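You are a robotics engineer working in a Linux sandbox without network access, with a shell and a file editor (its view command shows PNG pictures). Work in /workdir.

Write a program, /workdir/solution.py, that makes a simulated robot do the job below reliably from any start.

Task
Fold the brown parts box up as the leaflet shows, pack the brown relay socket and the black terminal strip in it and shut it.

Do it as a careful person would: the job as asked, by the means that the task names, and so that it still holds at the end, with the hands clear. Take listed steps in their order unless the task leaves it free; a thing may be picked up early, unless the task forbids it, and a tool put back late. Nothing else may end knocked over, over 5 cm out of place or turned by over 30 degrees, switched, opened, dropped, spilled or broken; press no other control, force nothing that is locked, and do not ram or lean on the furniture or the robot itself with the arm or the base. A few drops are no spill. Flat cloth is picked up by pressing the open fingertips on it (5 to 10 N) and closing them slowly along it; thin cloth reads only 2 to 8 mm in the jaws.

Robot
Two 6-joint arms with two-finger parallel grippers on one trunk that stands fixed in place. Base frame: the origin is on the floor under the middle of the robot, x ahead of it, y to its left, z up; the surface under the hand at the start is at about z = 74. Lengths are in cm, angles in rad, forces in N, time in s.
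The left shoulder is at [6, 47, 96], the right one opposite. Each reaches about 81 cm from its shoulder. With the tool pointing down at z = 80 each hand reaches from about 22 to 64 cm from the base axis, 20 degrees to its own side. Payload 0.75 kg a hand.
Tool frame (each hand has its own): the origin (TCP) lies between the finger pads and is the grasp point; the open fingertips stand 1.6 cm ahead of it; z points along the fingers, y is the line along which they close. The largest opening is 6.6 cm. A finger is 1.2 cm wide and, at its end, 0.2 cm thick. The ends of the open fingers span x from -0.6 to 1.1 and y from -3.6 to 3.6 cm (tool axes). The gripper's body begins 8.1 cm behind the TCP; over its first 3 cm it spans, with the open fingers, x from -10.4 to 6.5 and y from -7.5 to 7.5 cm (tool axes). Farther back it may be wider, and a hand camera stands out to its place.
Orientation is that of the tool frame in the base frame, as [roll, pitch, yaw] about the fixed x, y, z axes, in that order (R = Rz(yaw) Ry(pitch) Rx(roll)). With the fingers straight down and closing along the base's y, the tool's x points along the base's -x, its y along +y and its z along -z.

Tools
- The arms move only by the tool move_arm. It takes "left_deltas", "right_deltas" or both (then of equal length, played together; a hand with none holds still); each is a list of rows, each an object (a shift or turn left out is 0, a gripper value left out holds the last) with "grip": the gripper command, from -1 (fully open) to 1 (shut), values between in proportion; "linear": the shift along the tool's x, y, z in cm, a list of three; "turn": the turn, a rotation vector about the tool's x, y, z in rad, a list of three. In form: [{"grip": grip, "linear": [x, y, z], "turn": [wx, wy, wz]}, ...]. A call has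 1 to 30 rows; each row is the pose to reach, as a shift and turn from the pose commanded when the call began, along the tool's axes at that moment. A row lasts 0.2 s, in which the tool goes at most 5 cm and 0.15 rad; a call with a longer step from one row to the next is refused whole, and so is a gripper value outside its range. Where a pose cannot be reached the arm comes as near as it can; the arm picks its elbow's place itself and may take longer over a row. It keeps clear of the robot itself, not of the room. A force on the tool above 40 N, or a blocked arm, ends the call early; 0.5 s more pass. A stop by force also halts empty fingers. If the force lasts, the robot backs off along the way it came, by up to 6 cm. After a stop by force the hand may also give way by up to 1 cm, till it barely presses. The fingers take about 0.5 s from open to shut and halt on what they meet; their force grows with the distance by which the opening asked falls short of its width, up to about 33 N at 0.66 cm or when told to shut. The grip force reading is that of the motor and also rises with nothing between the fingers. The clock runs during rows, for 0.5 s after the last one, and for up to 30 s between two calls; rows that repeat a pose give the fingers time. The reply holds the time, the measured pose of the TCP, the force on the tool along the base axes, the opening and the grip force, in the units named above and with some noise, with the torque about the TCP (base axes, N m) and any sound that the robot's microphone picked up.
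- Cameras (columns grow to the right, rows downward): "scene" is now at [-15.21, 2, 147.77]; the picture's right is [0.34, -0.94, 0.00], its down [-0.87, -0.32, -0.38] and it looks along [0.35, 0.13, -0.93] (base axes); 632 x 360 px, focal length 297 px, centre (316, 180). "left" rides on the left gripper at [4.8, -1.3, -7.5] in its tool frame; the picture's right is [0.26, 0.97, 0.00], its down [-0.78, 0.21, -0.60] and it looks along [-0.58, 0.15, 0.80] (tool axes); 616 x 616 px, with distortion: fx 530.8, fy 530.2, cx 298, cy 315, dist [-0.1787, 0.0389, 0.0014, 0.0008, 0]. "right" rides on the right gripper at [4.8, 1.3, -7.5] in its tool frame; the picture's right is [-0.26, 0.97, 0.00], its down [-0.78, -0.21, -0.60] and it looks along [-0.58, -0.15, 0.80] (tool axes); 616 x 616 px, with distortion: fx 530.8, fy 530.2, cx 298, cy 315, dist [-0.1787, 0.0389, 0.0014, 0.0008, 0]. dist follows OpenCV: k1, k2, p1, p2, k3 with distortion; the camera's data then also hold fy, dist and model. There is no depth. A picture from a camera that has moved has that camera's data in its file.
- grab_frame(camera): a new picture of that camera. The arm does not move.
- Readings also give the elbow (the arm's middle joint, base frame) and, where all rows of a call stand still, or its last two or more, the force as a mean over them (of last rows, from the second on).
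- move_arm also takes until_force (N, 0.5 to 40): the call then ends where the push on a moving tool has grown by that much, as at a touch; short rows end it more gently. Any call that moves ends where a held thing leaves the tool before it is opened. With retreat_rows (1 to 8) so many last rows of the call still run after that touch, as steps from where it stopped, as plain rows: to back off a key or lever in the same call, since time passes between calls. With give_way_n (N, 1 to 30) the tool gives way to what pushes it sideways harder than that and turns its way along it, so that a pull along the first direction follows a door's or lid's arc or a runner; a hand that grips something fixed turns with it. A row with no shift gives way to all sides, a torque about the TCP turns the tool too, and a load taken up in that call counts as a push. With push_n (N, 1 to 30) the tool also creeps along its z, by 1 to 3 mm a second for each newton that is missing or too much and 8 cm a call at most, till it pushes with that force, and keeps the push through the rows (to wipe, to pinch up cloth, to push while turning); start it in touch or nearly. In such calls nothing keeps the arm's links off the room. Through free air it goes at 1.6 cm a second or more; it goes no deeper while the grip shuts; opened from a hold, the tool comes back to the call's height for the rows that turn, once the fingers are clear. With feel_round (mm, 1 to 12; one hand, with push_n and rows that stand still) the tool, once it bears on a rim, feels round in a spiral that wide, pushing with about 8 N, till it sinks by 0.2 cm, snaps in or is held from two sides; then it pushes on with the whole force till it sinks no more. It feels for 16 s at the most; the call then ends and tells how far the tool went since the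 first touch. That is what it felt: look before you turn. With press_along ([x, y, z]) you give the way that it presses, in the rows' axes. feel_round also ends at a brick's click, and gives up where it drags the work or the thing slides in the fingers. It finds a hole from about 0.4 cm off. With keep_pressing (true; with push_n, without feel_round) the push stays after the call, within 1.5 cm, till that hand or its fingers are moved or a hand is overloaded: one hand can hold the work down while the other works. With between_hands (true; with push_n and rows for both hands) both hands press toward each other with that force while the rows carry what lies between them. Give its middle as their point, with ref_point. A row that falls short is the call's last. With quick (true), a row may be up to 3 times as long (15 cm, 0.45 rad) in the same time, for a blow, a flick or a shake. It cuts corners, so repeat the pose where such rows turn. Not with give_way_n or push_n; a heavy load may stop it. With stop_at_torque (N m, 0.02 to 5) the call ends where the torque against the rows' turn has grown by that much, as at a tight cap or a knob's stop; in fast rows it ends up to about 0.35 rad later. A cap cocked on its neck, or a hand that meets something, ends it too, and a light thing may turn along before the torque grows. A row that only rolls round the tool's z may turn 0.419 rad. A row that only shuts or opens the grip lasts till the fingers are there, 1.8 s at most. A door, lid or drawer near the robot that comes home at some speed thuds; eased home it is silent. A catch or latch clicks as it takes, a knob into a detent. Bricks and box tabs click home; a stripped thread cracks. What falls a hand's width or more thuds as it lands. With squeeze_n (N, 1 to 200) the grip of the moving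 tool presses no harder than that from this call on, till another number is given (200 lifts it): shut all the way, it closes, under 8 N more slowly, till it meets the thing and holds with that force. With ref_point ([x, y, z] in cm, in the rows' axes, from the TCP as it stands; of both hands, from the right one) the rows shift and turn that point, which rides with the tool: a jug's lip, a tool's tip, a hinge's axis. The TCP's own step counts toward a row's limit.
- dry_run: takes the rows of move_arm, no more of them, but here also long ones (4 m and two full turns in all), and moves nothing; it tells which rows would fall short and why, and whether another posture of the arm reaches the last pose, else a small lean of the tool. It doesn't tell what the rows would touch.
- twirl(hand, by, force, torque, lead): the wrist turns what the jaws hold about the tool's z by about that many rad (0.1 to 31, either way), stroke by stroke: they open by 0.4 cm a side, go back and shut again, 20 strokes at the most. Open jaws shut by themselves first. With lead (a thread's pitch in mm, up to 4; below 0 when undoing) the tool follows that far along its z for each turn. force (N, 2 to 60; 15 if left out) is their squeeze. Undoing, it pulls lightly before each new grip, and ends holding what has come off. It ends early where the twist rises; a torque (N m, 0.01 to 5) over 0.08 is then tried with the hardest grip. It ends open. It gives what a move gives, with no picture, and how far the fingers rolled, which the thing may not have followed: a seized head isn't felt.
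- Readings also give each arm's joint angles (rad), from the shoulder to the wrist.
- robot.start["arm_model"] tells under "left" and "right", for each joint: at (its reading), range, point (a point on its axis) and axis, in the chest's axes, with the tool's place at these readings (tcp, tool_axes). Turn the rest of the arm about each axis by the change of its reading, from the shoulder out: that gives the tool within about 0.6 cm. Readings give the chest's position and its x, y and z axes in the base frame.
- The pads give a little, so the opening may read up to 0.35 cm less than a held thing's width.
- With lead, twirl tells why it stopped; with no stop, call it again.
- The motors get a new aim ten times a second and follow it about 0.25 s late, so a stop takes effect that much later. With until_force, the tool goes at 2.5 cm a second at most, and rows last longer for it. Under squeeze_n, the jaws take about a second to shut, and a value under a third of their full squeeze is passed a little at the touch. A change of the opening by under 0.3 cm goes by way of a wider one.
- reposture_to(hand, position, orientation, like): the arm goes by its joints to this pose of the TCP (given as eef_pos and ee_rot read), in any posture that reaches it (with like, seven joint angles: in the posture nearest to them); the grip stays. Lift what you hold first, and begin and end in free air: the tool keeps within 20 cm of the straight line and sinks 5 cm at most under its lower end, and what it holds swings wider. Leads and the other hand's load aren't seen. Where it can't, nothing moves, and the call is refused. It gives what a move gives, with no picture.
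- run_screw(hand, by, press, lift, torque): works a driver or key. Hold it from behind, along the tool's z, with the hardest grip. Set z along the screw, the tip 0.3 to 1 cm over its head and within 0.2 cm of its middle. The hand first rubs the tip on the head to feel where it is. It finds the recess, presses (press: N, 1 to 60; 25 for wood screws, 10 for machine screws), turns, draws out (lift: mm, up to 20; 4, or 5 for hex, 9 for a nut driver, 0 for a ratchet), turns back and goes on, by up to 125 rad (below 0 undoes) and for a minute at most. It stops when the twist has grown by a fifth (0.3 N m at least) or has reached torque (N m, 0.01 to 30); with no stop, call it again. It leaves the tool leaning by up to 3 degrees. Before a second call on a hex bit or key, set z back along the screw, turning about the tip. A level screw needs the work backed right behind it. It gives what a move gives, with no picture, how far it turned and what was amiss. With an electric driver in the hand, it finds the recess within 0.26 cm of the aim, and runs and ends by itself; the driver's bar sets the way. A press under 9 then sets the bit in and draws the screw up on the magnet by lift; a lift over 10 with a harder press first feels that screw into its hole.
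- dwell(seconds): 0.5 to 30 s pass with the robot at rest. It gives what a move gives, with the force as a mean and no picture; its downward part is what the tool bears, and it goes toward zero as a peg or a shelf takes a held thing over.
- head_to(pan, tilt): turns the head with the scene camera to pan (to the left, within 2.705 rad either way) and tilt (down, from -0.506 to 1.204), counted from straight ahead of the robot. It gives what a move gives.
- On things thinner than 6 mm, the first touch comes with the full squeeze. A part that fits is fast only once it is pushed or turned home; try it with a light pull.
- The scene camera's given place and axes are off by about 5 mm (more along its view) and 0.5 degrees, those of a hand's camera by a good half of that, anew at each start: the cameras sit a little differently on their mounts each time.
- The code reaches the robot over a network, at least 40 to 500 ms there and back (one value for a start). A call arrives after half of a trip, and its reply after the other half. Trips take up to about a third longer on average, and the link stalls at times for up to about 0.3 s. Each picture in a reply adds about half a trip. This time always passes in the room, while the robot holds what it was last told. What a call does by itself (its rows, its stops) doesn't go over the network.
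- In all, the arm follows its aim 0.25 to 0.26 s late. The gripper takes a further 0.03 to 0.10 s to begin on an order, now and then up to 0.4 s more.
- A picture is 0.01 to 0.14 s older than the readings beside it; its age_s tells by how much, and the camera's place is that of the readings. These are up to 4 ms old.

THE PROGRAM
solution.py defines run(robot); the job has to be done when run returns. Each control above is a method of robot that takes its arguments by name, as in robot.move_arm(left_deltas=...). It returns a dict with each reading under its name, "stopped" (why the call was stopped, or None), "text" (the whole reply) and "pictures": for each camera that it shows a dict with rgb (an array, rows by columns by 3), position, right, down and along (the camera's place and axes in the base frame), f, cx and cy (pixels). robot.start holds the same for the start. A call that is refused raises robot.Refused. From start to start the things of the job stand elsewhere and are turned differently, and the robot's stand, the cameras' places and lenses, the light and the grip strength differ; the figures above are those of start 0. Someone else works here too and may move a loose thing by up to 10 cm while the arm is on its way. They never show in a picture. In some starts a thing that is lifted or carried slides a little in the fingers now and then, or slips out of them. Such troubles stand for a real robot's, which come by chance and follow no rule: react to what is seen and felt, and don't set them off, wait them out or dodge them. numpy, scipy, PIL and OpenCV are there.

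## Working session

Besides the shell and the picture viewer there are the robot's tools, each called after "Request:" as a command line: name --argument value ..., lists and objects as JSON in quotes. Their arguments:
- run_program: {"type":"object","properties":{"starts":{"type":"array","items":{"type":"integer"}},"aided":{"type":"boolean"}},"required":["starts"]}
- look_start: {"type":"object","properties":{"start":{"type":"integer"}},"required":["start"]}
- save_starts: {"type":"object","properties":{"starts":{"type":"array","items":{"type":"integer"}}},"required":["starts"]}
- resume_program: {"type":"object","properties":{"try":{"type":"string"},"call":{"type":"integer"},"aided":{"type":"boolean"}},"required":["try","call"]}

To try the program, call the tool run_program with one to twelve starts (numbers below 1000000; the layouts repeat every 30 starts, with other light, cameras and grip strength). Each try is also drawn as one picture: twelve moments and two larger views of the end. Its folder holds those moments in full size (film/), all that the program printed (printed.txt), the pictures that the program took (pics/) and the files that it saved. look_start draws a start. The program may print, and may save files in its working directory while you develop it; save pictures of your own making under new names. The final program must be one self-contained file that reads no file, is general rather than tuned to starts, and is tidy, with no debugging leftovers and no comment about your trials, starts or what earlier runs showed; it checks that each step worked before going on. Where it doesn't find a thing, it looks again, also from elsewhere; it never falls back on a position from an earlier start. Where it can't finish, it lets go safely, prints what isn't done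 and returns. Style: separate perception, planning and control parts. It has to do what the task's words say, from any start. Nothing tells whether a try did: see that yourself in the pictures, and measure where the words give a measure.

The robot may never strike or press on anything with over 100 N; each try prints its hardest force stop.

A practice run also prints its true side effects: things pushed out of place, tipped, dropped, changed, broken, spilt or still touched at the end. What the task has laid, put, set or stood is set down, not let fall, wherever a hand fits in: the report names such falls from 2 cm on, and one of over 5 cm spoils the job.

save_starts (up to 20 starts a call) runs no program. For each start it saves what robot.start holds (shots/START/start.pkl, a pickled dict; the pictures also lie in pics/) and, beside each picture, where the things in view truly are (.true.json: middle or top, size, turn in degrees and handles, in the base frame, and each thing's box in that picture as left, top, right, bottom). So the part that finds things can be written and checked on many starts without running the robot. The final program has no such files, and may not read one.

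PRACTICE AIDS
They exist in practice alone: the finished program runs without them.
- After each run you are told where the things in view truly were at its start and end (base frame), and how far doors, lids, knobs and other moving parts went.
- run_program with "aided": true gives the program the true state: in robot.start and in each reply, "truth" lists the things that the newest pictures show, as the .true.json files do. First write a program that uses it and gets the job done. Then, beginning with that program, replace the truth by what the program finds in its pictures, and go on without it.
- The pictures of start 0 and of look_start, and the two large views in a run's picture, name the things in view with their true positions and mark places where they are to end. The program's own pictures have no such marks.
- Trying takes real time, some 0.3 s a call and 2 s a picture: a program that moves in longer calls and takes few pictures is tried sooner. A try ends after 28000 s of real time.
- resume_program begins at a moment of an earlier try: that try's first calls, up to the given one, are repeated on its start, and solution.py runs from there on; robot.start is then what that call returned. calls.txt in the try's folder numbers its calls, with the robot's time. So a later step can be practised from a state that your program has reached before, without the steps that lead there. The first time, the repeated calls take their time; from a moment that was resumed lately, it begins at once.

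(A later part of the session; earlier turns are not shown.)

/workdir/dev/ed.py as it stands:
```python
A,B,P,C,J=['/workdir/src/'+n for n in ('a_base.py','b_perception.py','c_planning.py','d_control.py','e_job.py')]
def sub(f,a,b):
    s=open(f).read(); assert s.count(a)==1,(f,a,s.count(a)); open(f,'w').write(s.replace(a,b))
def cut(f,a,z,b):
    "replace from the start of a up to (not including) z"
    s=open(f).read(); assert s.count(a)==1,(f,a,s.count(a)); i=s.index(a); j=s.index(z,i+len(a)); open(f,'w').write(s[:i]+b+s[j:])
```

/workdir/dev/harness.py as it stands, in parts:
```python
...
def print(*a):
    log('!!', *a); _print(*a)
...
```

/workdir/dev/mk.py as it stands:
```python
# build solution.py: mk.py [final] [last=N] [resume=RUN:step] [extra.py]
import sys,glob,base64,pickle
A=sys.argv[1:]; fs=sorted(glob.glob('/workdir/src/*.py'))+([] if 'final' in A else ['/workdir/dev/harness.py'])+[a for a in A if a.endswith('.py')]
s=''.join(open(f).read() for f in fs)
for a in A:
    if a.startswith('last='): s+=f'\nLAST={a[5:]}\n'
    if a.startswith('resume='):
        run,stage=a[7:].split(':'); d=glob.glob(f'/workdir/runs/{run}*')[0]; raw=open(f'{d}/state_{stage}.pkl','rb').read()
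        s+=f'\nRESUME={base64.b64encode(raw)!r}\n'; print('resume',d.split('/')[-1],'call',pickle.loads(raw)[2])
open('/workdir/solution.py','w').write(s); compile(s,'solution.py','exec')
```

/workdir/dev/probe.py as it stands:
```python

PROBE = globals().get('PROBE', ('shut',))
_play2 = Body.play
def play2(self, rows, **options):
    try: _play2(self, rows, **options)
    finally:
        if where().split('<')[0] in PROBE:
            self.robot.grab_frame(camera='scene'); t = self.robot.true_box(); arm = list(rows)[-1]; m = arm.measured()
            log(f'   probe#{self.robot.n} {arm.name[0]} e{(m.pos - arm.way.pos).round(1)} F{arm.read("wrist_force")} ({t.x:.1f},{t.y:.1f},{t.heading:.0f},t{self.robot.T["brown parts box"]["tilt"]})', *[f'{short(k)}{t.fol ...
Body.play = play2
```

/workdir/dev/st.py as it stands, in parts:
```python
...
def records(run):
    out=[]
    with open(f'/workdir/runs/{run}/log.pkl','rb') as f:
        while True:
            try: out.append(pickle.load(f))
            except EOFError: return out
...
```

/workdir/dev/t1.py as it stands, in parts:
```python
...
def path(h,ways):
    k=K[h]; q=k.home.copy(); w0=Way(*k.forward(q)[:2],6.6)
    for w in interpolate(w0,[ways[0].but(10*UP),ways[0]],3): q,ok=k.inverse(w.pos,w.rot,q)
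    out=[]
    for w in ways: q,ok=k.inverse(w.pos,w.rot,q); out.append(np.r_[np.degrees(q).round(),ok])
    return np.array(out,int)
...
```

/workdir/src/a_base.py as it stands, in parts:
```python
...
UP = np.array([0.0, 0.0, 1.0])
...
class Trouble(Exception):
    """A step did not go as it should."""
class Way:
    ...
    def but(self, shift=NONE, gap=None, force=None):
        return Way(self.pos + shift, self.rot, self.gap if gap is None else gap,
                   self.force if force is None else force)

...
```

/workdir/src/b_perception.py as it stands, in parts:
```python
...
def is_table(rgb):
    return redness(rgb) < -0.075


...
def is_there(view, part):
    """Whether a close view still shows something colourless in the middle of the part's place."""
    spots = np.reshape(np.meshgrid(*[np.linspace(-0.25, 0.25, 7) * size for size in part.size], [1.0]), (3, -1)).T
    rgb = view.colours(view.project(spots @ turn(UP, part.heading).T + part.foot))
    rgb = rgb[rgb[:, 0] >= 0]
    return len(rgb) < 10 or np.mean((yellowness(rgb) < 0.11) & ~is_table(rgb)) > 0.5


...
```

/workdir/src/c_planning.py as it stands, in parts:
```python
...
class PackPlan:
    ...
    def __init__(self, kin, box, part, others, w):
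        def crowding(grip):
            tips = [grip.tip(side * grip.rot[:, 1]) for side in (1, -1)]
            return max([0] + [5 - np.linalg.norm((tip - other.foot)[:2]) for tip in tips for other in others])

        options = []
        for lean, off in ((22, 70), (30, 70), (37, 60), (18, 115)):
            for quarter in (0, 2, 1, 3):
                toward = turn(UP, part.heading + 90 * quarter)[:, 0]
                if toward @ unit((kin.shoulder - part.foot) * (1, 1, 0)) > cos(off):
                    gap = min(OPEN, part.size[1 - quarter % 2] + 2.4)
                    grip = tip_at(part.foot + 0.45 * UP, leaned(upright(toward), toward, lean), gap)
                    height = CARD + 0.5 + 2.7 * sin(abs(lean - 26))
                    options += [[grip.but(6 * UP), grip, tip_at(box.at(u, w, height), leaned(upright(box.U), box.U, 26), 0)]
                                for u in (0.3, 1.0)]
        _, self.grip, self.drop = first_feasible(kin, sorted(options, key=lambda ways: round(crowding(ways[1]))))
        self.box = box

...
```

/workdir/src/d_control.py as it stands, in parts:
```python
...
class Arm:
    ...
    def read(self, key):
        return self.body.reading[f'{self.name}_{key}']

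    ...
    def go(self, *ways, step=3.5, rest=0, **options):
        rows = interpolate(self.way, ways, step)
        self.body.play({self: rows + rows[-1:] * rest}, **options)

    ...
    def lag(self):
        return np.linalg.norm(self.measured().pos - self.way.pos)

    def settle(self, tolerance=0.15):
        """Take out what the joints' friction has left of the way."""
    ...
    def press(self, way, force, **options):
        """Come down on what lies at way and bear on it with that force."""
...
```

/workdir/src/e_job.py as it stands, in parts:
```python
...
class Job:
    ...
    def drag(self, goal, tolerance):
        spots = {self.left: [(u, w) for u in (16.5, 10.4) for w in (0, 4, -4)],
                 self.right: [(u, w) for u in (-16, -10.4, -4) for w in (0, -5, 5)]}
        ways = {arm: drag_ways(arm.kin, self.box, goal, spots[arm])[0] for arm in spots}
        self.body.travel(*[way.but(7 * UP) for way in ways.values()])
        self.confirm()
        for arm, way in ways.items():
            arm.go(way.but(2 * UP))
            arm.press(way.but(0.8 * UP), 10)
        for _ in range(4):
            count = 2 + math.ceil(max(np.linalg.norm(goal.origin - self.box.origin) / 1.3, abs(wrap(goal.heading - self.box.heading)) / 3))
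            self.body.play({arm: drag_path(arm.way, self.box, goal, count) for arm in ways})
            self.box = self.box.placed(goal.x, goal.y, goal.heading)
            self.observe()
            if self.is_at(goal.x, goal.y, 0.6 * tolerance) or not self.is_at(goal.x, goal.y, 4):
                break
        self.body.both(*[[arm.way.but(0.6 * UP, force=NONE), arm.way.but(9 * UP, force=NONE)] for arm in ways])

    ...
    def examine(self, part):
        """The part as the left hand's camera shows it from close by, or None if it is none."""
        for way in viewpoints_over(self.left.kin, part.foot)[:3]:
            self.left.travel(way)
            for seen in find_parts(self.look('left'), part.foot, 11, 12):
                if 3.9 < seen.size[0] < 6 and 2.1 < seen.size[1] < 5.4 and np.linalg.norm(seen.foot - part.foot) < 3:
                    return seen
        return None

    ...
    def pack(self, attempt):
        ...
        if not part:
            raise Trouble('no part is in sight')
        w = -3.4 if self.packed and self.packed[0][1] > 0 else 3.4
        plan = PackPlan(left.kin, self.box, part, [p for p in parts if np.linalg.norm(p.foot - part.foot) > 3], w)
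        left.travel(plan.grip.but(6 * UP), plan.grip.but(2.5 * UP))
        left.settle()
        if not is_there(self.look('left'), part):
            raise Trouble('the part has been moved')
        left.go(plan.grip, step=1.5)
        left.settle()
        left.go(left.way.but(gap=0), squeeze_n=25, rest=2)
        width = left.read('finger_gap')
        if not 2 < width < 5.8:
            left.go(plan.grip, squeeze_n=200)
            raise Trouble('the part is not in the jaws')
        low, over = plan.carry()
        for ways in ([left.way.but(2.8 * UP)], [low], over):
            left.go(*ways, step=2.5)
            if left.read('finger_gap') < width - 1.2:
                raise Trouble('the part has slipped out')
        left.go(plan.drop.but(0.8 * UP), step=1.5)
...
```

```bash
cd /workdir && grep drag runs/055_start8/moves.txt | head -24 | cut -c1-150; grep -E "^(17[0-9]|18[0-2]) " runs/055_start8/moves.txt | cut -c1-150; sed -n '/== 12/,/== 14/p' runs/055_start1/log.txt | cut -c1-170
```

```text
6 drag<bring l tip[34.2  9.8 81.2] e[-0.49  0.02 -0.07] r[-0.1  0.2 -0.3] F[-2.4, 2.6, 1.1] g1.01 f0.0
6 drag<bring r tip[ 26.7 -22.   81.3] e[0.13 0.1  0.02] r[ 0.1 -0.   0.4] F[-1.9, -2.2, 0.8] g1.02 f0.0
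8 drag<bring l tip[34.2  9.8 76. ] e[-0.45  0.01 -0.27] r[ 0.   0.1 -0.4] F[0.5, -1.0, 1.6] g1.01 f0.2
9 drag<bring l tip[34.  10.1 74.4] e[-0.67  0.34 -0.74] r[ 0.9  0.6 -0.5] F[0.5, -1.2, 3.2] g1.01 f0.1
10 drag<bring l tip[34.  10.1 74.3] e[-0.66  0.33 -0.03] r[ 0.8  0.7 -0.4] F[-2.5, 5.0, 22.5] g1.0 f0.2
11 drag<bring r tip[ 26.4 -22.2  76.4] e[-0.17 -0.02  0.06] r[-0.1  0.   0.7] F[1.3, -0.3, 1.2] g1.02 f0.1
12 drag<bring r tip[ 26.1 -22.6  74.9] e[-0.41 -0.44 -0.19] r[-0.8  0.3  0.4] F[1.3, 0.3, 1.4] g1.02 f0.1
13 drag<bring r tip[ 25.8 -22.8  74.1] e[-0.69 -0.66 -0.71] r[-1.3  1.   1. ] F[0.0, -0.8, 3.1] g1.02 f0.1
14 drag<bring r tip[ 25.9 -22.8  74.1] e[-0.67 -0.66 -0.02] r[-1.3  1.   0.9] F[-4.2, -6.0, 26.0] g1.03 f0.3
17 drag<bring l tip[34.4  9.3 74.4] e[-0.06  0.05 -0.  ] r[ 0.2  0.1 -0.1] F[1.2, -1.3, -0.2] g1.03 f0.0
17 drag<bring r tip[ 26.4 -23.4  74.1] e[-0.09 -0.05 -0.02] r[-0.2  0.1  0.1] F[-0.2, -1.2, 0.3] g1.03 f0.0
25 drag<bring l tip[35.1  9.1 81.4] e[ 0.05 -0.22  0.12] r[ 0.2  0.1 -0.5] F[-3.5, 3.9, 1.0] g1.02 f0.1
25 drag<bring r tip[ 27.6 -22.7  81.5] e[0.13 0.   0.16] r[ 0.3  0.  -0.5] F[-2.4, -2.4, 0.4] g1.01 f0.1
27 drag<bring l tip[35.   9.2 76.2] e[-0.05 -0.11 -0.06] r[ 0.1  0.1 -0.6] F[0.8, -0.1, 1.4] g1.02 f0.1
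28 drag<bring l tip[34.7  9.7 74.3] e[-0.41  0.38 -0.76] r[ 1.1  0.8 -0.5] F[2.0, -1.2, 3.4] g1.02 f0.1
29 drag<bring l tip[34.7  9.7 74.3] e[-0.39  0.39 -0.03] r[ 1.   0.7 -0.5] F[-2.6, 4.9, 21.8] g1.01 f0.1
30 drag<bring r tip[ 27.4 -22.9  76.4] e[-0.14 -0.26  0.06] r[-0.   0.1 -0.5] F[1.2, 0.1, 2.4] g1.01 f0.0
31 drag<bring r tip[ 27.1 -23.2  74.9] e[-0.42 -0.51 -0.17] r[-0.6  0.8 -0.5] F[-0.1, -0.1, 0.5] g1.01 f0.1
32 drag<bring r tip[ 26.9 -23.4  74.2] e[-0.6  -0.69 -0.62] r[-1.   1.  -0.5] F[1.1, 0.4, 1.3] g1.01 f0.0
33 drag<bring r tip[ 26.9 -23.4  74.1] e[-0.6  -0.71 -0.07] r[-0.9  0.9 -0.5] F[-2.8, -5.2, 21.9] g1.05 f0.6
34 drag<bring l tip[35.1 -2.  74.3] e[ 0.62  0.41 -0.04] r[ 0.  -0.2  0.8] F[-1.3, 3.8, 14.5] g1.01 f0.0
34 drag<bring r tip[ 39.7 -34.7  74.2] e[0.11 0.24 0.02] r[-0.3 -0.2  0.8] F[-3.2, 0.6, 18.1] g0.99 f0.0
36 drag<bring l tip[34.2 -4.  74.3] e[ 0.38  0.09 -0.03] r[-0.   0.   0.6] F[-1.9, 5.4, 12.7] g1.05 f0.1
36 drag<bring r tip[ 39.5 -36.6  74.3] e[-0.09 -0.12  0.08] r[-0.1  0.2  0.7] F[2.0, 1.0, 8.9] g1.0 f0.1
170 hold<fold_over l tip[ 43.2 -13.7  75.3] e[ 0.06 -0.04  0.02] r[-0.1 -0.2 -0.1] F[3.8, -4.6, -3.3] g4.48 f0.0
171 hold<fold_over l tip[ 43.3 -13.7  74.8] e[ 0.13 -0.03  0.35] r[ 0.3 -0.5 -0.1] F[7.5, -10.8, 15.7] g4.45 f0.1
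172 hold<fold_over l tip[ 43.1 -13.4  74.8] e[-0.02  0.21  0.01] r[ 1.1 -0.2 -0.1] F[4.8, -7.1, 14.9] g4.45 f0.0
173 fold_over<raise_side l tip[ 43.  -13.3  74.8] e[-0.09  0.31 -0.02] r[ 1.2  0.1 -0.3] F[4.4, -2.3, 17.1] g4.45 f0.0
174 fold_over<raise_side r tip[ 28.8 -23.2  74.8] e[ 0.06 -0.04  0.16] r[-0.1 -0.1  0.2] F[-1.4, -0.1, 2.5] g6.62 f0.0
175 fold_over<raise_side r tip[ 38.1 -23.   77.8] e[-0.3   0.13  0.09] r[0.2 0.2 0.3] F[-8.8, -3.1, 8.8] g6.62 f0.5
176 fold_over<raise_side r tip[ 38.2 -23.   77.6] e[-0.17  0.15 -0.1 ] r[-0.   0.5  0.4] F[-10.1, -1.2, 5.9] g6.62 f0.4
177 fold_over<raise_side r tip[ 38.3 -23.   77.6] e[-0.1   0.11 -0.09] r[-0.1  0.4  0.1] F[-4.7, 3.9, 2.9] g6.62 f0.2
178 fold_over<raise_side r tip[ 38.8 -23.1  77.1] e[ 0.12  0.08 -0.41] r[-0.5 -0.1 -0.1] F[-9.5, 4.1, 10.3] g6.62 f0.4
179 fold_over<raise_side r tip[ 39.1 -23.1  76.5] e[-0.06  0.06 -0.29] r[-0.6 -0.2  0.2] F[-14.2, -1.8, 22.4] g6.62 f0.0
== 12 packing a part call 283 t686
#286 t693 pack (35.6-0.08,-9.2-0.49,90-1.7) fl52+18
  parts#287 scene ter[ 0.5 -0.6]h-0z75s[2.8 2.7] rel[ 0.1 -0.7]h-2z75s[4.6 3.9]
  parts#289 left ter[ 0.4 -0.5]h-1z75s[4.7 3.3]
  there#292 49 0.16
!! packing a part: the part has been moved
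#298 t710 review (35.6-0.08,-9.2-0.50,90-1.6) ba28+2 li30-5 fl52+18
#300 t712 pack (35.6-0.07,-9.2-0.49,90-1.7) fl52+18
  parts#301 scene ter[ 0.1 -0.5]h1z75s[3.1 2.5] rel[ 0.1 -0.7]h-1z75s[4.6 3.9]
  parts#303 left rel[ 0.4 -0.5]h-1z75s[5.2 4.8]
  there#307 49 0.98
!! packing a part: the part has slipped out
  >>[314] withdraw stopped in row 1 (left hand): the held thing left the tool; the commanded pose is now the measured one
#323 t743 review (35.6-0.07,-9.2-0.49,90-1.6) ba28+2 li30-5 fl52+19
#325 t745 pack (35.6-0.08,-9.2-0.49,90-1.6) fl52+19
  parts#326 scene ter[ 0.1 -0.7]h0z75s[3.  2.7] rel[ 0.  -0.6]h-0z75s[4.5 3.6]
  parts#328 left rel[ 0.3 -0.5]h-1z75s[5.2 4.8]
  there#330 49 0.96
== 13 packing a part call 342 t775
#344 t780 pack (35.6-0.07,-9.2-0.51,90-1.6) fl52+19
  parts#345 scene rel[-0.7 -0.2]h-4z75s[4.9 3.7] ter[ 0.1 -0.7]h1z75s[3.1 2.8]
  parts#347 left ter[ 0.4 -0.5]h-1z75s[4.6 3.2]
  there#350 49 0.92
== 14 shutting the lid call 361 t809
```

```bash
cd /workdir && grep -E "^(30[4-9]|31[0-9]|33[0-9]|340|341) " runs/055_start1/moves.txt | cut -c1-150; python3 - <<'E'
import sys; sys.path.insert(0,'/workdir/dev')
from st import *
for r in records('055_start1'):
    if r['kind']=='look' and r['n'] in (287,301,326,345): print(r['n'],{k[6:9]:(t['centre'],t['yaw']) for k,t in r['T'].items() if 'socket' in k or 'strip' in k})
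for r in records('055_start14'):
    if r['kind']=='look' and r['cam']=='scene' and 'order board' in r['T']: print((r['n'],r['T']['order board']['centre'][1]),end=' ')
E
grep -n "moved" runs/055_start14/log.txt; grep "parts#\|there#" runs/055_start14/log.txt
```

```text
304 pack l tip[41.1 25.7 77.8] e[-0.13  0.2  -0.1 ] r[0.1 0.1 0.4] F[0.9, -0.2, 2.2] g6.6 f0.0
305 pack l tip[41.3 25.4 77.8] e[ 0.03 -0.06 -0.13] r[-0.1  0.  -0.2] F[-1.7, 1.7, 0.4] g6.6 f0.1
306 pack l tip[41.4 25.4 78. ] e[ 0.1  -0.03  0.07] r[-0.  -0.   0.2] F[1.5, -0.7, -2.1] g6.6 f0.0
308 pack l tip[41.5 25.2 75.7] e[ 0.24 -0.23  0.25] r[-0.6 -0.5 -0. ] F[1.0, -0.6, 2.3] g6.6 f0.1
309 pack l tip[41.1 25.6 75.3] e[-0.14  0.09 -0.17] r[ 0.3  0.3 -0.1] F[-0.1, -0.1, 1.2] g6.6 f0.0
310 pack l tip[41.1 25.6 75.3] e[-0.12  0.08 -0.14] r[ 0.1  0.2 -0.1] F[0.3, -0.1, -3.2] g6.6 f0.1
311 pack l tip[41.3 25.4 75.5] e[ 0.08 -0.04  0.01] r[ 0.1 -0.1  0.1] F[0.3, -0.2, -1.9] g6.6 f0.0
312 pack l tip[41.4 25.4 75.6] e[ 0.12 -0.09  0.12] r[-0.2 -0.1  0.3] F[-0.2, -0.7, -0.1] g4.59 f26.3
313 pack l tip[41.3 25.3 78.4] e[ 0.08 -0.18  0.11] r[-0.2 -0.  -0.1] F[0.7, -0.1, -3.0] g0.0 f15.9
317 withdraw l tip[41.1 25.6 78.2] e[-0.12  0.1  -0.08] r[0.1 0.1 0.3] F[1.4, -0.5, -0.8] g0.0 f19.1
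318 withdraw r tip[ 25.7 -47.   98.3] e[-0.07  0.04 -0.13] r[-0.   0.1  0.4] F[-2.8, 1.1, -2.4] g6.59 f0.1
318 withdraw r tip[ 25.7 -47.   98.3] e[-0.07  0.04 -0.13] r[-0.   0.1  0.4] F[-2.8, 1.1, -2.4] g6.59 f0.1
319 withdraw r tip[ 25.7 -47.   98.3] e[-0.05  0.04 -0.11] r[-0.   0.1  0.4] F[-2.5, 1.0, -1.7] g6.59 f0.0
331 pack l tip[41.1 25.3 75.3] e[-0.22  0.11 -0.14] r[ 0.   0.4 -0. ] F[0.0, -0.1, 1.0] g6.6 f0.1
332 pack l tip[41.4 25.2 75.4] e[ 0.11 -0.04 -0.01] r[ 0.1 -0.2 -0. ] F[-2.1, 2.5, 1.8] g6.6 f0.0
333 pack l tip[41.6 25.2 75.5] e[ 0.24 -0.07  0.05] r[ 0.2 -0.6  0.1] F[-1.3, 1.5, 1.0] g4.6 f25.9
334 pack l tip[41.4 25.2 78.4] e[ 0.09 -0.06  0.11] r[0.2 0.  0.1] F[-0.1, 0.0, -2.2] g4.6 f26.1
335 pack l tip[32.6  5.7 79.1] e[-0.    0.03 -0.04] r[-0.1 -0.2  0.1] F[-3.3, 3.1, 0.6] g4.6 f26.0
336 pack l tip[32.1 -9.2 77.9] e[ 0.02  0.09 -0.1 ] r[-0.   0.2  0.1] F[-3.0, 5.7, 1.1] g4.6 f25.9
337 pack l tip[32.4 -9.4 76. ] e[ 0.23 -0.09  0.22] r[-0.2 -0.4  0.1] F[-0.4, 1.2, 1.7] g4.6 f26.1
338 pack l tip[32.  -9.1 75.5] e[-0.13  0.16 -0.29] r[ 0.1  0.4 -0.1] F[-1.3, 0.9, 0.2] g4.6 f26.2
339 pack l tip[32.2 -9.3 75.8] e[ 0.06 -0.04  0.01] r[ 0.1  0.  -0.1] F[1.4, -1.7, -2.8] g4.6 f26.6
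340 pack l tip[32.1 -9.4 75. ] e[ 0.01 -0.13  0.01] r[-0.2 -0.1 -0.1] F[-1.3, 1.9, 2.4] g4.6 f25.8
341 pack l tip[32.2 -9.5 75. ] e[ 0.06 -0.23  0.04] r[-0.3 -0.3 -0.3] F[0.4, 1.4, 1.1] g5.62 f0.0
287 {'rel': ([40.9, 26.0, 75.9], -75.0), 'ter': ([30.5, 24.5, 75.9], 0.0)}
301 {'rel': ([40.9, 26.0, 75.9], -75.0), 'ter': ([32.5, 26.8, 75.9], 2.0)}
326 {'rel': ([41.0, 25.7, 75.9], -77.0), 'ter': ([32.5, 26.8, 75.9], 2.0)}
345 {'rel': ([32.2, -8.9, 75.2], 180.0), 'ter': ([32.5, 26.8, 75.9], 2.0)}
(5, 21.3) (7, 21.3) (16, 21.3) (18, 21.3) (20, 21.3) (22, 21.3) (55, 21.3) (57, 21.3) (69, 21.3) (76, 21.3) (78, 21.3) (91, 21.3) (105, 21.3) (110, 21.3) (117, 21.3) (119, 21.3) (129, 21.3) (144, 21.3) (149, 21.3) (154, 21.3) (159, 21.3) (166, 21.3) (176, 21.3) (181, 21.3) (188, 21.3) (193, 21.3) (199, 21.3) (205, 21.3) (210, 21.3) (215, 21.3) (224, 21.3) (227, 21.3) (231, 21.3) (255, 21.3) (260, 21.3) (264, 21.3) (271, 21.3) (278, 21.3) (284, 21.3) (290, 21.3) (297, 21.3) (300, 21.3) (301, 21.3) (312, 21.3) (314, 21.3) (315, 21.3) (334, 20.8) (335, 20.8) (353, 20.8) (355, 20.8) (368, 20.8) (397, 20.4) 66:!! packing a part: the part has been moved
  parts#301 scene rel[-0.4  0. ]h-0z75s[4.7 4. ] ter[-0.6  0.4]h1z75s[3.6 2.5]
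  parts#303 left rel[-0.6  0.2]h0z75s[5.1 4.9]
  there#306 49 0.49
  parts#315 scene rel[-0.3  0.1]h0z75s[4.9 3.8] ter[-0.7  0.3]h1z75s[3.9 2.5]
  parts#317 left rel[-0.6  0.2]h1z75s[5.1 4.8]
  there#319 49 0.98
  parts#335 scene rel[-0.5  0.2]h0z75s[5.3 3.8] ter[-0.3  0.4]h2z75s[3.2 2.5]
  parts#337 left ter[-0.5  0.4]h1z75s[4.8 3.1]
  there#340 49 0.94
```

```bash
cd /workdir && python3 - <<'E'
import sys; sys.path.insert(0,'/workdir/dev')
from st import *
for r in records('055_start14'):
    if r['kind']=='look' and r['n']>=301: print(r['n'],r['cam'][0],{k[6:9]:(t['centre'][:2],t['yaw']) for k,t in r['T'].items() if 'socket' in k or 'strip' in k or 'board' in k})
E
grep -E "^(32[0-9]|33[01]) " runs/055_start14/moves.txt | cut -c1-150
```

```text
301 s {'rel': ([33.6, 21.2], 95.0), 'ter': ([44.0, 21.0], 170.0), 'boa': ([39.1, 21.3], 90.0)}
303 l {'rel': ([33.6, 21.2], 95.0), 'ter': ([44.0, 21.0], 170.0), 'boa': ([39.1, 21.3], 90.0)}
306 l {'rel': ([36.5, 20.5], 92.0), 'ter': ([44.0, 21.0], 170.0), 'boa': ([39.1, 21.3], 90.0)}
312 s {'rel': ([36.5, 20.5], 92.0), 'ter': ([44.0, 21.0], 170.0), 'boa': ([39.1, 21.3], 90.0)}
314 s {'rel': ([36.5, 20.5], 92.0), 'ter': ([44.0, 21.0], 170.0), 'boa': ([39.1, 21.3], 90.0)}
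315 s {'rel': ([36.5, 20.5], 92.0), 'ter': ([44.0, 21.0], 170.0), 'boa': ([39.1, 21.3], 90.0)}
317 l {'rel': ([36.5, 20.5], 92.0), 'ter': ([44.0, 21.0], 170.0), 'boa': ([39.1, 21.3], 90.0)}
319 l {'rel': ([36.5, 20.5], 92.0), 'ter': ([44.0, 21.0], 170.0), 'boa': ([39.1, 21.3], 90.0)}
334 s {'rel': ([32.5, -9.4], -1.0), 'ter': ([44.1, 20.7], 172.0), 'boa': ([39.2, 20.8], 91.0)}
335 s {'rel': ([32.5, -9.4], -1.0), 'ter': ([44.1, 20.7], 172.0), 'boa': ([39.2, 20.8], 91.0)}
337 l {'rel': ([32.5, -9.4], -1.0), 'ter': ([44.1, 20.7], 172.0), 'boa': ([39.2, 20.8], 91.0)}
340 l {'rel': ([32.5, -9.4], -1.0), 'ter': ([44.1, 20.7], 172.0), 'boa': ([39.2, 20.8], 91.0)}
353 s {'rel': ([32.5, -9.4], -1.0), 'ter': ([38.9, -9.6], 87.0), 'boa': ([39.2, 20.8], 91.0)}
355 s {'rel': ([32.5, -9.4], -1.0), 'ter': ([38.9, -9.6], 87.0), 'boa': ([39.2, 20.8], 91.0)}
368 s {'rel': ([32.4, -9.4], -1.0), 'ter': ([38.9, -9.6], 87.0), 'boa': ([39.2, 20.8], 91.0)}
397 s {'rel': ([32.4, -9.4], -1.0), 'ter': ([39.0, -8.8], 87.0), 'boa': ([39.1, 20.4], 90.0)}
320 pack l tip[35.8 20.8 75.5] e[-0.08  0.12  0.06] r[0.2 0.  0.4] F[0.8, 0.4, 1.9] g6.59 f0.1
321 pack l tip[36.  20.6 75.5] e[ 0.11 -0.11  0.06] r[ 0.  -0.  -0.3] F[-3.2, 3.6, 5.2] g6.6 f0.2
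322 pack l tip[36.1 20.5 75.5] e[ 0.16 -0.21  0.06] r[-0.2 -0.2 -0.6] F[0.1, -1.5, 7.9] g6.6 f0.1
323 pack l tip[36.  20.6 75.5] e[ 0.12 -0.09  0.08] r[-0.3 -0.4 -0.2] F[2.8, -3.3, 0.6] g6.54 f0.0
324 pack l tip[36.  20.8 75.5] e[0.09 0.11 0.06] r[-0.2 -0.4  0.5] F[1.0, -1.9, -1.3] g4.61 f19.9
325 pack l tip[35.7 21.  78. ] e[-0.22  0.32 -0.28] r[ 0.4  0.4 -0.2] F[-1.4, -1.3, -3.5] g4.61 f19.4
326 pack l tip[32.6  5.6 79.2] e[-0.01  0.03  0.01] r[0.1 0.1 0.1] F[-3.2, 2.6, 0.7] g4.61 f19.2
327 pack l tip[32.6 -9.2 77.9] e[ 0.13  0.15 -0.08] r[0.2 0.2 0.1] F[-3.3, 6.3, 1.1] g4.61 f19.5
328 pack l tip[32.7 -9.6 76.2] e[ 0.17 -0.15  0.42] r[-0.6 -0.3 -0.2] F[0.2, 1.1, 1.2] g4.61 f19.8
329 pack l tip[32.5 -9.4 75.8] e[ 0.04 -0.01 -0.01] r[-0.1  0.1  0.1] F[0.0, 0.4, 1.5] g4.61 f19.5
330 pack l tip[32.5 -9.3 75. ] e[0.03 0.06 0.01] r[ 0.1  0.1 -0.3] F[-2.1, 5.8, 6.4] g4.61 f19.5
331 pack l tip[32.6 -9.5 74.9] e[ 0.12 -0.15 -0.06] r[-0.3 -0.4 -0.1] F[0.4, -0.8, 1.4] g5.59 f0.1
```

```bash
cd /workdir && python3 - <<'E'
exec(open('/workdir/dev/ed.py').read())
sub(J,"arm.press(way.but(0.8 * UP), 10)","arm.press(way.but(0.8 * UP), 9)")
sub(B,"~is_table(rgb)) > 0.5","~is_table(rgb)) > 0.65")
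sub(J,"""        left.go(plan.grip, step=1.5)
        left.settle()
""","""        left.go(plan.grip, step=1.5)
        if left.lag() > left.BLOCKED:
            raise Trouble('a finger has landed on the part')
        left.settle()
""")
sub(J,"2.1 < seen.size[1] < 5.4","1.5 < seen.size[1] < 5.4")
sub(J,"if not 2 < width < 5.8","if not 1.3 < width < 5.8")
sub(P,"part.foot + 0.45 * UP","part.foot + 0.55 * UP")
sub(P,"CARD + 0.5 + 2.7","CARD + 0.6 + 2.7")
E
grep -h "there#" runs/05[245]*/log.txt | awk '{print $3}' | sort -n | tr '\n' ' '; python3 dev/mk.py dev/probe.py
```

```text
0.0 0.04 0.16 0.49 0.8 0.84 0.9 0.9 0.92 0.92 0.92 0.92 0.94 0.94 0.94 0.96 0.96 0.96 0.98 0.98 0.98 0.98 0.98 0.98 0.98 0.98 0.98 1.0 1.0 1.0 1.0 1.0 1.0 1.0 1.0 1.0 1.0 
```

Request:
run_program --starts '[0,2,13,18,19,20,22,23,25,26,27,28]' --aided true

```text
start 0: the program ran to its end; ended at 828 s after 383 calls; force stops 0; side effects: none; picture: runs/056_start0/film.png
truly, at the start (base frame, cm): brown parts box middle [29.7, -1.3, 74.1], turned 155.0 degrees; brown relay socket middle [28.6, 37.4, 75.9], turned 48.0 degrees; brown parts box inside top [29.6, -1.5, 74.3], turned 155.0 degrees; black terminal strip middle [35.5, 29.6, 75.9], turned 123.0 degrees; order board middle [32.3, 33.4, 74.5], turned 43.0 degrees; brown parts box front wall middle [34.1, 8.1, 74.1], turned to -0.0 degrees (shut 90.0, open 0.0); brown parts box back wall middle [25.3, -10.8, 74.1], turned to -0.0 degrees (shut 90.0, open 0.0); brown parts box right side middle [18.9, 3.7, 74.1], turned to -0.0 degrees (shut 90.0, open 0.0); brown parts box left side middle [40.5, -6.4, 74.1], turned to -0.0 degrees (shut 90.0, open 0.0); brown parts box wall top middle [35.4, 10.9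, 74.1], turned to -0.0 degrees (shut 90.0, open 0.0); brown parts box right front ear middle [23.2, 13.0, 74.1], turned to -0.0 degrees (shut 90.0, open 0.0); brown parts box inner wall middle [36.7, 13.7, 74.1], turned to -0.0 degrees (shut 90.0, open 0.0); brown parts box left front ear middle [44.8, 2.9, 74.1], turned to -0.0 degrees (shut 90.0, open 0.0); brown parts box left back ear middle [36.1, -15.7, 74.1], turned to 0.0 degrees (shut 90.0, open 0.0); brown parts box lid middle [21.1, -19.8, 74.1], turned to -0.0 degrees (shut 90.0, open 0.0); brown parts box left lid wing middle [30.7, -24.6, 74.1], turned to 0.0 degrees (shut 90.0, open 0.0)
truly, at the end (base frame, cm): brown parts box middle [35.8, -8.5, 74.1], turned -174.0 degrees; brown relay socket middle [39.1, -8.3, 75.2], turned 7.0 degrees; brown parts box inside top [35.8, -8.7, 74.3], turned -174.0 degrees; black terminal strip middle [32.4, -9.2, 75.2], turned 96.0 degrees; brown parts box lid flap middle [37.2, -21.5, 93.9], turned to 51.4 degrees (shut 90.0, open 0.0); order board middle [32.2, 33.4, 74.5], turned 43.0 degrees; brown parts box right lid wing middle [28.3, -20.4, 85.9], turned to 88.5 degrees (shut 90.0, open 0.0); brown parts box lid middle [37.2, -21.4, 85.1], turned to 31.4 degrees (shut 90.0, open 0.0); brown parts box left lid wing middle [46.0, -18.5, 85.9], turned to 80.9 degrees (shut 90.0, open 0.0); brown parts box right back ear middle [30.5, -16.6, 76.9], turned to 87.6 degrees (shut 90.0, open 0.0); brown parts box back wall middle [36.9, -18.0, 76.1], turned to 46.2 degrees (shut 90.0, open 0.0); brown parts box left back ear middle [42.8, -15.2, 76.9], turned to 87.6 degrees (shut 90.0, open 0.0); brown parts box right side middle [26.7, -9.5, 76.9], turned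 to 90.1 degrees (shut 90.0, open 0.0)
truly, parts that move: brown parts box front wall turns from 90 (shut) to 0 (open) degrees: -0 at the start, -1.4 to 91 on the way, 89.5 at the end; brown parts box back wall turns from 90 (shut) to 0 (open) degrees: -0 at the start, -0.9 to 90.7 on the way, 46.2 at the end; brown parts box right side turns from 90 (shut) to 0 (open) degrees: -0 at the start, -0 to 158.2 on the way, 90.1 at the end; brown parts box left side turns from 90 (shut) to 0 (open) degrees: -0 at the start, -0 to 159 on the way, 90.3 at the end; brown parts box wall top turns from 90 (shut) to 0 (open) degrees: -0 at the start, -0.2 to 97.3 on the way, 94.6 at the end; brown parts box right front ear turns from 90 (shut) to 0 (open) degrees: -0 at the start, -69.4 to 146.7 on the way, 89.6 at the end; brown parts box inner wall turns from 90 (shut) to 0 (open) degrees: -0 at the start, -0 to 110.1 on the way, 84.6 at the end; brown parts box left front ear turns from 90 (shut) to 0 (open) degrees: -0 at the start, -72 to 152.5 on the way, 89.6 at the end
shutting the lid: the wings do not go in
shutting the lid: the wings do not go in
shutting the lid: the wings do not go in
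Not done from 14 shutting the lid

start 2: the program ran to its end; ended at 760 s after 356 calls; force stops 0; side effects: none; picture: runs/056_start2/film.png
truly, at the start (base frame, cm): brown parts box middle [34.6, -11.5, 74.1], turned 168.0 degrees; brown relay socket middle [36.7, 15.9, 75.9], turned 139.0 degrees; brown parts box inside top [34.5, -11.7, 74.3], turned 168.0 degrees; black terminal strip middle [44.5, 22.9, 75.9], turned -146.0 degrees; brown parts box left side middle [46.2, -14.0, 74.1], turned to -0.0 degrees (shut 90.0, open 0.0); brown parts box back wall middle [32.4, -21.7, 74.1], turned to -0.0 degrees (shut 90.0, open 0.0); brown parts box left back ear middle [44.1, -24.0, 74.1], turned to 0.0 degrees (shut 90.0, open 0.0); brown parts box front wall middle [36.7, -1.3, 74.1], turned to -0.0 degrees (shut 90.0, open 0.0); brown parts box left front ear middle [48.3, -4.0, 74.1], turned to -0.0 degrees (shut 90.0, open 0.0); box leaflet middle [62.7, -15.3, 87.3], turned -84.0 degrees; brown parts box right side middle [22.9, -9.0, 74.1], turned to -0.0 degrees (shut 90.0, open 0.0); brown parts box wall top middle [37.4, 1.7, 74.1], turned to -0.0 degrees (shut 90.0, open 0.0); order board middle [40.7, 19.7, 74.5], turned 134.0 degrees; brown parts box inner wall middle [38.0, 4.7, 74.1], turned to -0.0 degrees (shut 90.0, open 0.0); brown parts box right back ear middle [20.8, -19.1, 74.1], turned to 0.0 degrees (shut 90.0, open 0.0); brown parts box lid middle [30.3, -31.4, 74.1], turned to 0.0 degrees (shut 90.0, open 0.0)
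truly, at the end (base frame, cm): black terminal strip middle [37.9, -9.4, 75.2], turned 88.0 degrees; order board middle [40.7, 19.7, 74.5], turned 134.0 degrees; brown parts box lid middle [34.6, -10.2, 79.3], turned to 94.8 degrees (shut 90.0, open 0.0); brown parts box right side middle [25.5, -9.1, 76.9], turned to 89.8 degrees (shut 90.0, open 0.0); folded blue t-shirt middle [40.2, 79.9, 76.9], turned -179.0 degrees
truly, parts that move: brown parts box left side turns from 90 (shut) to 0 (open) degrees: -0 at the start, -0 to 158.9 on the way, 90.6 at the end; brown parts box back wall turns from 90 (shut) to 0 (open) degrees: -0 at the start, -0.7 to 90.5 on the way, 87.8 at the end; brown parts box left back ear turns from 90 (shut) to 0 (open) degrees: 0 at the start, -67 to 153.7 on the way, 89.5 at the end; brown parts box front wall turns from 90 (shut) to 0 (open) degrees: -0 at the start, -2 to 90.5 on the way, 89.5 at the end; brown parts box left front ear turns from 90 (shut) to 0 (open) degrees: -0 at the start, -71.6 to 154.3 on the way, 89.6 at the end; brown parts box right side turns from 90 (shut) to 0 (open) degrees: -0 at the start, -0 to 159.1 on the way, 89.8 at the end; brown parts box wall top turns from 90 (shut) to 0 (open) degrees: -0 at the start, -0.1 to 97.2 on the way, 93.2 at the end; brown parts box inner wall turns from 90 (shut) to 0 (open) degrees: -0 at the start, -0 to 110.3 on the way, 86 at the end
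DONE

start 13: the program ran to its end; ended at 908 s after 382 calls; force stops 0; side effects: none; picture: runs/056_start13/film.png
truly, at the start (base frame, cm): brown parts box middle [39.7, -21.1, 74.1], turned 174.0 degrees; brown relay socket middle [43.7, 13.7, 75.9], turned -137.0 degrees; brown parts box inside top [39.7, -21.3, 74.3], turned 174.0 degrees; black terminal strip middle [37.4, 22.1, 75.9], turned -62.0 degrees; brown parts box right side middle [27.9, -19.8, 74.1], turned to -0.0 degrees (shut 90.0, open 0.0); brown parts box front wall middle [40.9, -10.7, 74.1], turned to -0.0 degrees (shut 90.0, open 0.0); order board middle [40.3, 18.0, 74.5], turned -142.0 degrees; brown parts box back wall middle [38.5, -31.5, 74.1], turned to -0.0 degrees (shut 90.0, open 0.0); brown parts box wall top middle [41.2, -7.7, 74.1], turned to -0.0 degrees (shut 90.0, open 0.0); brown parts box right front ear middle [29.0, -9.6, 74.1], turned to -0.0 degrees (shut 90.0, open 0.0); brown parts box right back ear middle [26.7, -29.9, 74.1], turned to 0.0 degrees (shut 90.0, open 0.0); brown parts box left side middle [51.6, -22.4, 74.1], turned to -0.0 degrees (shut 90.0, open 0.0); brown parts box inner wall middle [41.6, -4.6, 74.1], turned to -0.0 degrees (shut 90.0, open 0.0); brown parts box left front ear middle [52.7, -12.2, 74.1], turned to -0.0 degrees (shut 90.0, open 0.0); brown parts box left back ear middle [50.4, -32.6, 74.1], turned to 0.0 degrees (shut 90.0, open 0.0); brown parts box lid middle [37.4, -41.3, 74.1], turned to 0.0 degrees (shut 90.0, open 0.0)
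truly, at the end (base frame, cm): brown parts box middle [35.2, -8.4, 74.1], turned -179.0 degrees; black terminal strip middle [38.4, -8.1, 75.2], turned -85.0 degrees; brown parts box back wall middle [35.2, -16.2, 76.9], turned to 87.8 degrees (shut 90.0, open 0.0); order board middle [40.3, 18.0, 74.5], turned -142.0 degrees; brown parts box left back ear middle [41.4, -15.7, 76.9], turned to 89.5 degrees (shut 90.0, open 0.0); folded blue t-shirt middle [50.2, 69.9, 76.9], turned -179.0 degrees; folded blue t-shirt middle [50.6, 69.3, 74.9], turned 179.0 degrees; brown parts box lid middle [35.2, -9.1, 79.3], turned to 94.8 degrees (shut 90.0, open 0.0); brown parts box right side middle [26.0, -8.5, 76.9], turned to 89.9 degrees (shut 90.0, open 0.0)
truly, parts that move: brown parts box right side turns from 90 (shut) to 0 (open) degrees: -0 at the start, -0 to 159.2 on the way, 89.9 at the end; brown parts box front wall turns from 90 (shut) to 0 (open) degrees: -0 at the start, -2.2 to 90.5 on the way, 89.5 at the end; brown parts box back wall turns from 90 (shut) to 0 (open) degrees: -0 at the start, -1.6 to 90.5 on the way, 87.8 at the end; brown parts box wall top turns from 90 (shut) to 0 (open) degrees: -0 at the start, -0.1 to 97.4 on the way, 93.6 at the end; brown parts box right front ear turns from 90 (shut) to 0 (open) degrees: -0 at the start, -72.4 to 148 on the way, 89.6 at the end; brown parts box right back ear turns from 90 (shut) to 0 (open) degrees: 0 at the start, -63.3 to 152.5 on the way, 89.5 at the end; brown parts box left side turns from 90 (shut) to 0 (open) degrees: -0 at the start, -0 to 158.5 on the way, 89.9 at the end; brown parts box inner wall turns from 90 (shut) to 0 (open) degrees: -0 at the start, -0 to 109.5 on the way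, 85.7 at the end
DONE

start 18: the program ran to its end; ended at 24 s after 29 calls; force stops 0; side effects: none; picture: runs/056_start18/film.png
truly, at the start (base frame, cm): brown parts box middle [29.1, -5.9, 74.1], turned -147.0 degrees; brown relay socket middle [35.1, 24.3, 75.9], turned 98.0 degrees; brown parts box inside top [29.2, -6.1, 74.3], turned -147.0 degrees; black terminal strip middle [45.5, 24.6, 75.9], turned 173.0 degrees; order board middle [40.5, 24.6, 74.5], turned 93.0 degrees; brown parts box left front ear middle [33.6, 9.1, 74.1], turned to -0.0 degrees (shut 90.0, open 0.0); brown parts box front wall middle [23.5, 2.8, 74.1], turned to -0.0 degrees (shut 90.0, open 0.0); brown parts box back wall middle [34.7, -14.7, 74.1], turned to -0.0 degrees (shut 90.0, open 0.0); brown parts box left side middle [39.1, 0.5, 74.1], turned to -0.0 degrees (shut 90.0, open 0.0); brown parts box right side middle [19.0, -12.4, 74.1], turned to -0.0 degrees (shut 90.0, open 0.0); brown parts box wall top middle [21.8, 5.4, 74.1], turned to -0.0 degrees (shut 90.0, open 0.0); brown parts box inner wall middle [20.1, 8.0, 74.1], turned to -0.0 degrees (shut 90.0, open 0.0); brown parts box left back ear middle [44.6, -8.2, 74.1], turned to 0.0 degrees (shut 90.0, open 0.0); brown parts box right back ear middle [24.6, -21.0, 74.1], turned to 0.0 degrees (shut 90.0, open 0.0); brown parts box lid middle [40.0, -23.1, 74.1], turned to 0.0 degrees (shut 90.0, open 0.0); brown parts box left lid wing middle [49.3, -17.5, 74.1], turned to 0.0 degrees (shut 90.0, open 0.0)
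truly, at the end (base frame, cm): brown parts box middle [29.1, -5.9, 74.1], turned -147.0 degrees; brown relay socket middle [35.1, 24.3, 75.9], turned 98.0 degrees; brown parts box inside top [29.2, -6.1, 74.3], turned -147.0 degrees; black terminal strip middle [45.5, 24.6, 75.9], turned 173.0 degrees; brown parts box right lid wing middle [31.1, -29.2, 74.1], turned to 0.0 degrees (shut 90.0, open 0.0); brown parts box lid flap middle [45.1, -31.0, 74.1], turned to 0.0 degrees (shut 90.0, open 0.0); order board middle [40.5, 24.6, 74.5], turned 93.0 degrees; brown parts box right back ear middle [24.6, -21.0, 74.1], turned to 0.0 degrees (shut 90.0, open 0.0); brown parts box lid middle [40.0, -23.1, 74.1], turned to 0.0 degrees (shut 90.0, open 0.0); brown parts box back wall middle [34.7, -14.7, 74.1], turned to -0.0 degrees (shut 90.0, open 0.0); brown parts box right side middle [19.0, -12.4, 74.1], turned to -0.0 degrees (shut 90.0, open 0.0); brown parts box left front ear middle [33.6, 9.1, 74.1], turned to -0.0 degrees (shut 90.0, open 0.0)
truly, parts that move: brown parts box left front ear turns from 90 (shut) to 0 (open) degrees: -0 at the start, -0 to -0 on the way, -0 at the end; brown parts box front wall turns from 90 (shut) to 0 (open) degrees: -0 at the start, -0 to -0 on the way, -0 at the end; brown parts box back wall turns from 90 (shut) to 0 (open) degrees: -0 at the start, -0 to -0 on the way, -0 at the end; brown parts box left side turns from 90 (shut) to 0 (open) degrees: -0 at the start, -0 to -0 on the way, -0 at the end; brown parts box right side turns from 90 (shut) to 0 (open) degrees: -0 at the start, -0 to -0 on the way, -0 at the end; brown parts box wall top turns from 90 (shut) to 0 (open) degrees: -0 at the start, -0 to -0 on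 the way, -0 at the end; brown parts box inner wall turns from 90 (shut) to 0 (open) degrees: -0 at the start, -0 to -0 on the way, -0 at the end; brown parts box left back ear turns from 90 (shut) to 0 (open) degrees: 0 at the start, 0 to 0 on the way, 0 at the end
lining the blank up: it is out of reach
lining the blank up: it is out of reach
lining the blank up: it is out of reach
lining the blank up: it is out of reach
Not done from 1 lining the blank up

start 19: the program ran to its end; ended at 777 s after 378 calls; force stops 0; side effects: none; picture: runs/056_start19/film.png
truly, at the start (base frame, cm): brown parts box middle [34.8, -11.7, 74.1], turned -160.0 degrees; brown relay socket middle [49.2, 21.7, 75.9], turned -56.0 degrees; brown parts box inside top [34.8, -11.8, 74.3], turned -160.0 degrees; black terminal strip middle [39.9, 17.0, 75.9], turned 19.0 degrees; brown parts box front wall middle [31.3, -1.8, 74.1], turned to -0.0 degrees (shut 90.0, open 0.0); brown parts box back wall middle [38.3, -21.5, 74.1], turned to -0.0 degrees (shut 90.0, open 0.0); brown parts box right side middle [23.6, -15.6, 74.1], turned to -0.0 degrees (shut 90.0, open 0.0); brown parts box left side middle [46.0, -7.7, 74.1], turned to -0.0 degrees (shut 90.0, open 0.0); brown parts box wall top middle [30.2, 1.1, 74.1], turned to -0.0 degrees (shut 90.0, open 0.0); brown parts box right front ear middle [20.1, -6.0, 74.1], turned to -0.0 degrees (shut 90.0, open 0.0); brown parts box right back ear middle [27.0, -25.3, 74.1], turned to 0.0 degrees (shut 90.0, open 0.0); brown parts box left front ear middle [42.6, 2.0, 74.1], turned to -0.0 degrees (shut 90.0, open 0.0); brown parts box inner wall middle [29.2, 3.9, 74.1], turned to -0.0 degrees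 (shut 90.0, open 0.0); brown parts box left back ear middle [49.4, -17.3, 74.1], turned to 0.0 degrees (shut 90.0, open 0.0); brown parts box lid middle [41.6, -30.8, 74.1], turned to 0.0 degrees (shut 90.0, open 0.0); order board middle [44.4, 19.1, 74.5], turned -61.0 degrees
truly, at the end (base frame, cm): brown relay socket middle [39.3, -8.7, 75.2], turned 178.0 degrees; order board middle [44.4, 19.1, 74.5], turned -61.0 degrees; brown parts box lid middle [35.8, -9.4, 79.3], turned to 94.8 degrees (shut 90.0, open 0.0); folded blue t-shirt middle [40.2, 79.9, 76.9], turned -179.0 degrees; brown parts box right side middle [26.7, -8.4, 76.9], turned to 89.8 degrees (shut 90.0, open 0.0)
truly, parts that move: brown parts box front wall turns from 90 (shut) to 0 (open) degrees: -0 at the start, -0.3 to 90.5 on the way, 89.5 at the end; brown parts box back wall turns from 90 (shut) to 0 (open) degrees: -0 at the start, -0.6 to 90.5 on the way, 87.8 at the end; brown parts box right side turns from 90 (shut) to 0 (open) degrees: -0 at the start, -0 to 160 on the way, 89.8 at the end; brown parts box left side turns from 90 (shut) to 0 (open) degrees: -0 at the start, -0 to 158.8 on the way, 90.2 at the end; brown parts box wall top turns from 90 (shut) to 0 (open) degrees: -0 at the start, -0.1 to 97.8 on the way, 94.7 at the end; brown parts box right front ear turns from 90 (shut) to 0 (open) degrees: -0 at the start, -75.4 to 148.2 on the way, 89.6 at the end; brown parts box right back ear turns from 90 (shut) to 0 (open) degrees: 0 at the start, -67.1 to 151.9 on the way, 89.5 at the end; brown parts box left front ear turns from 90 (shut) to 0 (open) degrees: -0 at the start, -71.4 to 154.8 on the way, 89.6 at the end
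DONE

start 20: the program ran to its end; ended at 802 s after 420 calls; force stops 0; side effects: none; picture: runs/056_start20/film.png
truly, at the start (base frame, cm): brown parts box middle [41.1, -6.0, 74.1], turned 167.0 degrees; brown relay socket middle [47.8, 29.6, 75.9], turned 88.0 degrees; brown parts box inside top [41.1, -6.1, 74.3], turned 167.0 degrees; black terminal strip middle [58.1, 28.1, 75.9], turned 163.0 degrees; brown parts box right side middle [29.5, -3.3, 74.1], turned to -0.0 degrees (shut 90.0, open 0.0); brown parts box right front ear middle [31.9, 6.7, 74.1], turned to -0.0 degrees (shut 90.0, open 0.0); brown parts box front wall middle [43.5, 4.2, 74.1], turned to -0.0 degrees (shut 90.0, open 0.0); brown parts box right back ear middle [27.2, -13.3, 74.1], turned to 0.0 degrees (shut 90.0, open 0.0); brown parts box back wall middle [38.8, -16.1, 74.1], turned to -0.0 degrees (shut 90.0, open 0.0); brown parts box wall top middle [44.2, 7.2, 74.1], turned to -0.0 degrees (shut 90.0, open 0.0); brown parts box inner wall middle [44.9, 10.2, 74.1], turned to -0.0 degrees (shut 90.0, open 0.0); brown parts box left side middle [52.7, -8.7, 74.1], turned to -0.0 degrees (shut 90.0, open 0.0); brown parts box left front ear middle [55.0, 1.3, 74.1], turned to -0.0 degrees (shut 90.0, open 0.0); brown parts box left back ear middle [50.4, -18.6, 74.1], turned to 0.0 degrees (shut 90.0, open 0.0); brown parts box right lid wing middle [25.9, -23.6, 74.1], turned to 0.0 degrees (shut 90.0, open 0.0); brown parts box lid middle [36.5, -25.8, 74.1], turned to 0.0 degrees (shut 90.0, open 0.0)
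truly, at the end (base frame, cm): black terminal strip middle [39.1, -8.6, 75.2], turned 90.0 degrees; order board middle [53.2, 29.0, 74.5], turned 83.0 degrees; brown parts box lid middle [35.8, -9.9, 79.3], turned to 94.8 degrees (shut 90.0, open 0.0); brown parts box right side middle [26.7, -9.3, 76.9], turned to 90.1 degrees (shut 90.0, open 0.0)
truly, parts that move: brown parts box right side turns from 90 (shut) to 0 (open) degrees: -0 at the start, -0 to 158.6 on the way, 90.1 at the end; brown parts box right front ear turns from 90 (shut) to 0 (open) degrees: -0 at the start, -70.8 to 145.4 on the way, 89.6 at the end; brown parts box front wall turns from 90 (shut) to 0 (open) degrees: -0 at the start, -2.1 to 90.7 on the way, 89.5 at the end; brown parts box right back ear turns from 90 (shut) to 0 (open) degrees: 0 at the start, -66.5 to 153.5 on the way, 89.5 at the end; brown parts box back wall turns from 90 (shut) to 0 (open) degrees: -0 at the start, -0.8 to 90.5 on the way, 87.8 at the end; brown parts box wall top turns from 90 (shut) to 0 (open) degrees: -0 at the start, -0.2 to 97.5 on the way, 94.2 at the end; brown parts box inner wall turns from 90 (shut) to 0 (open) degrees: -0 at the start, -0 to 109.7 on the way, 85.1 at the end; brown parts box left side turns from 90 (shut) to 0 (open) degrees: -0 at the start, -0 to 159.8 on the way, 89.8 at the end
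raising a side: it has sprung flat again
packing a part: the part has been moved
DONE

start 22: the program ran to its end; ended at 946 s after 384 calls; force stops 0; side effects: none; picture: runs/056_start22/film.png
truly, at the start (base frame, cm): brown parts box middle [30.9, 0.2, 74.1], turned -175.0 degrees; brown relay socket middle [39.3, 27.1, 75.9], turned 92.0 degrees; brown parts box inside top [30.9, 0.1, 74.3], turned -175.0 degrees; black terminal strip middle [49.7, 26.3, 75.9], turned 167.0 degrees; brown parts box back wall middle [31.8, -10.2, 74.1], turned to -0.0 degrees (shut 90.0, open 0.0); order board middle [44.8, 26.8, 74.5], turned 87.0 degrees; brown parts box left side middle [42.8, 1.2, 74.1], turned to -0.0 degrees (shut 90.0, open 0.0); brown parts box left back ear middle [43.6, -9.0, 74.1], turned to 0.0 degrees (shut 90.0, open 0.0); brown parts box front wall middle [30.1, 10.6, 74.1], turned to -0.0 degrees (shut 90.0, open 0.0); brown parts box lid middle [32.6, -20.0, 74.1], turned to 0.0 degrees (shut 90.0, open 0.0); brown parts box left front ear middle [41.9, 11.4, 74.1], turned to -0.0 degrees (shut 90.0, open 0.0); brown parts box left lid wing middle [43.4, -19.5, 74.1], turned to 0.0 degrees (shut 90.0, open 0.0); brown parts box wall top middle [29.8, 13.7, 74.1], turned to -0.0 degrees (shut 90.0, open 0.0); brown parts box inner wall middle [29.6, 16.7, 74.1], turned to -0.0 degrees (shut 90.0, open 0.0); brown parts box right lid wing middle [21.8, -21.2, 74.1], turned to 0.0 degrees (shut 90.0, open 0.0); box leaflet middle [64.8, -9.8, 87.3], turned -98.0 degrees
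truly, at the end (base frame, cm): black terminal strip middle [39.0, -8.9, 75.2], turned 86.0 degrees; order board middle [44.8, 26.8, 74.5], turned 87.0 degrees; brown parts box lid middle [35.8, -10.0, 79.3], turned to 94.8 degrees (shut 90.0, open 0.0); brown parts box right side middle [26.6, -9.3, 76.9], turned to 89.8 degrees (shut 90.0, open 0.0)
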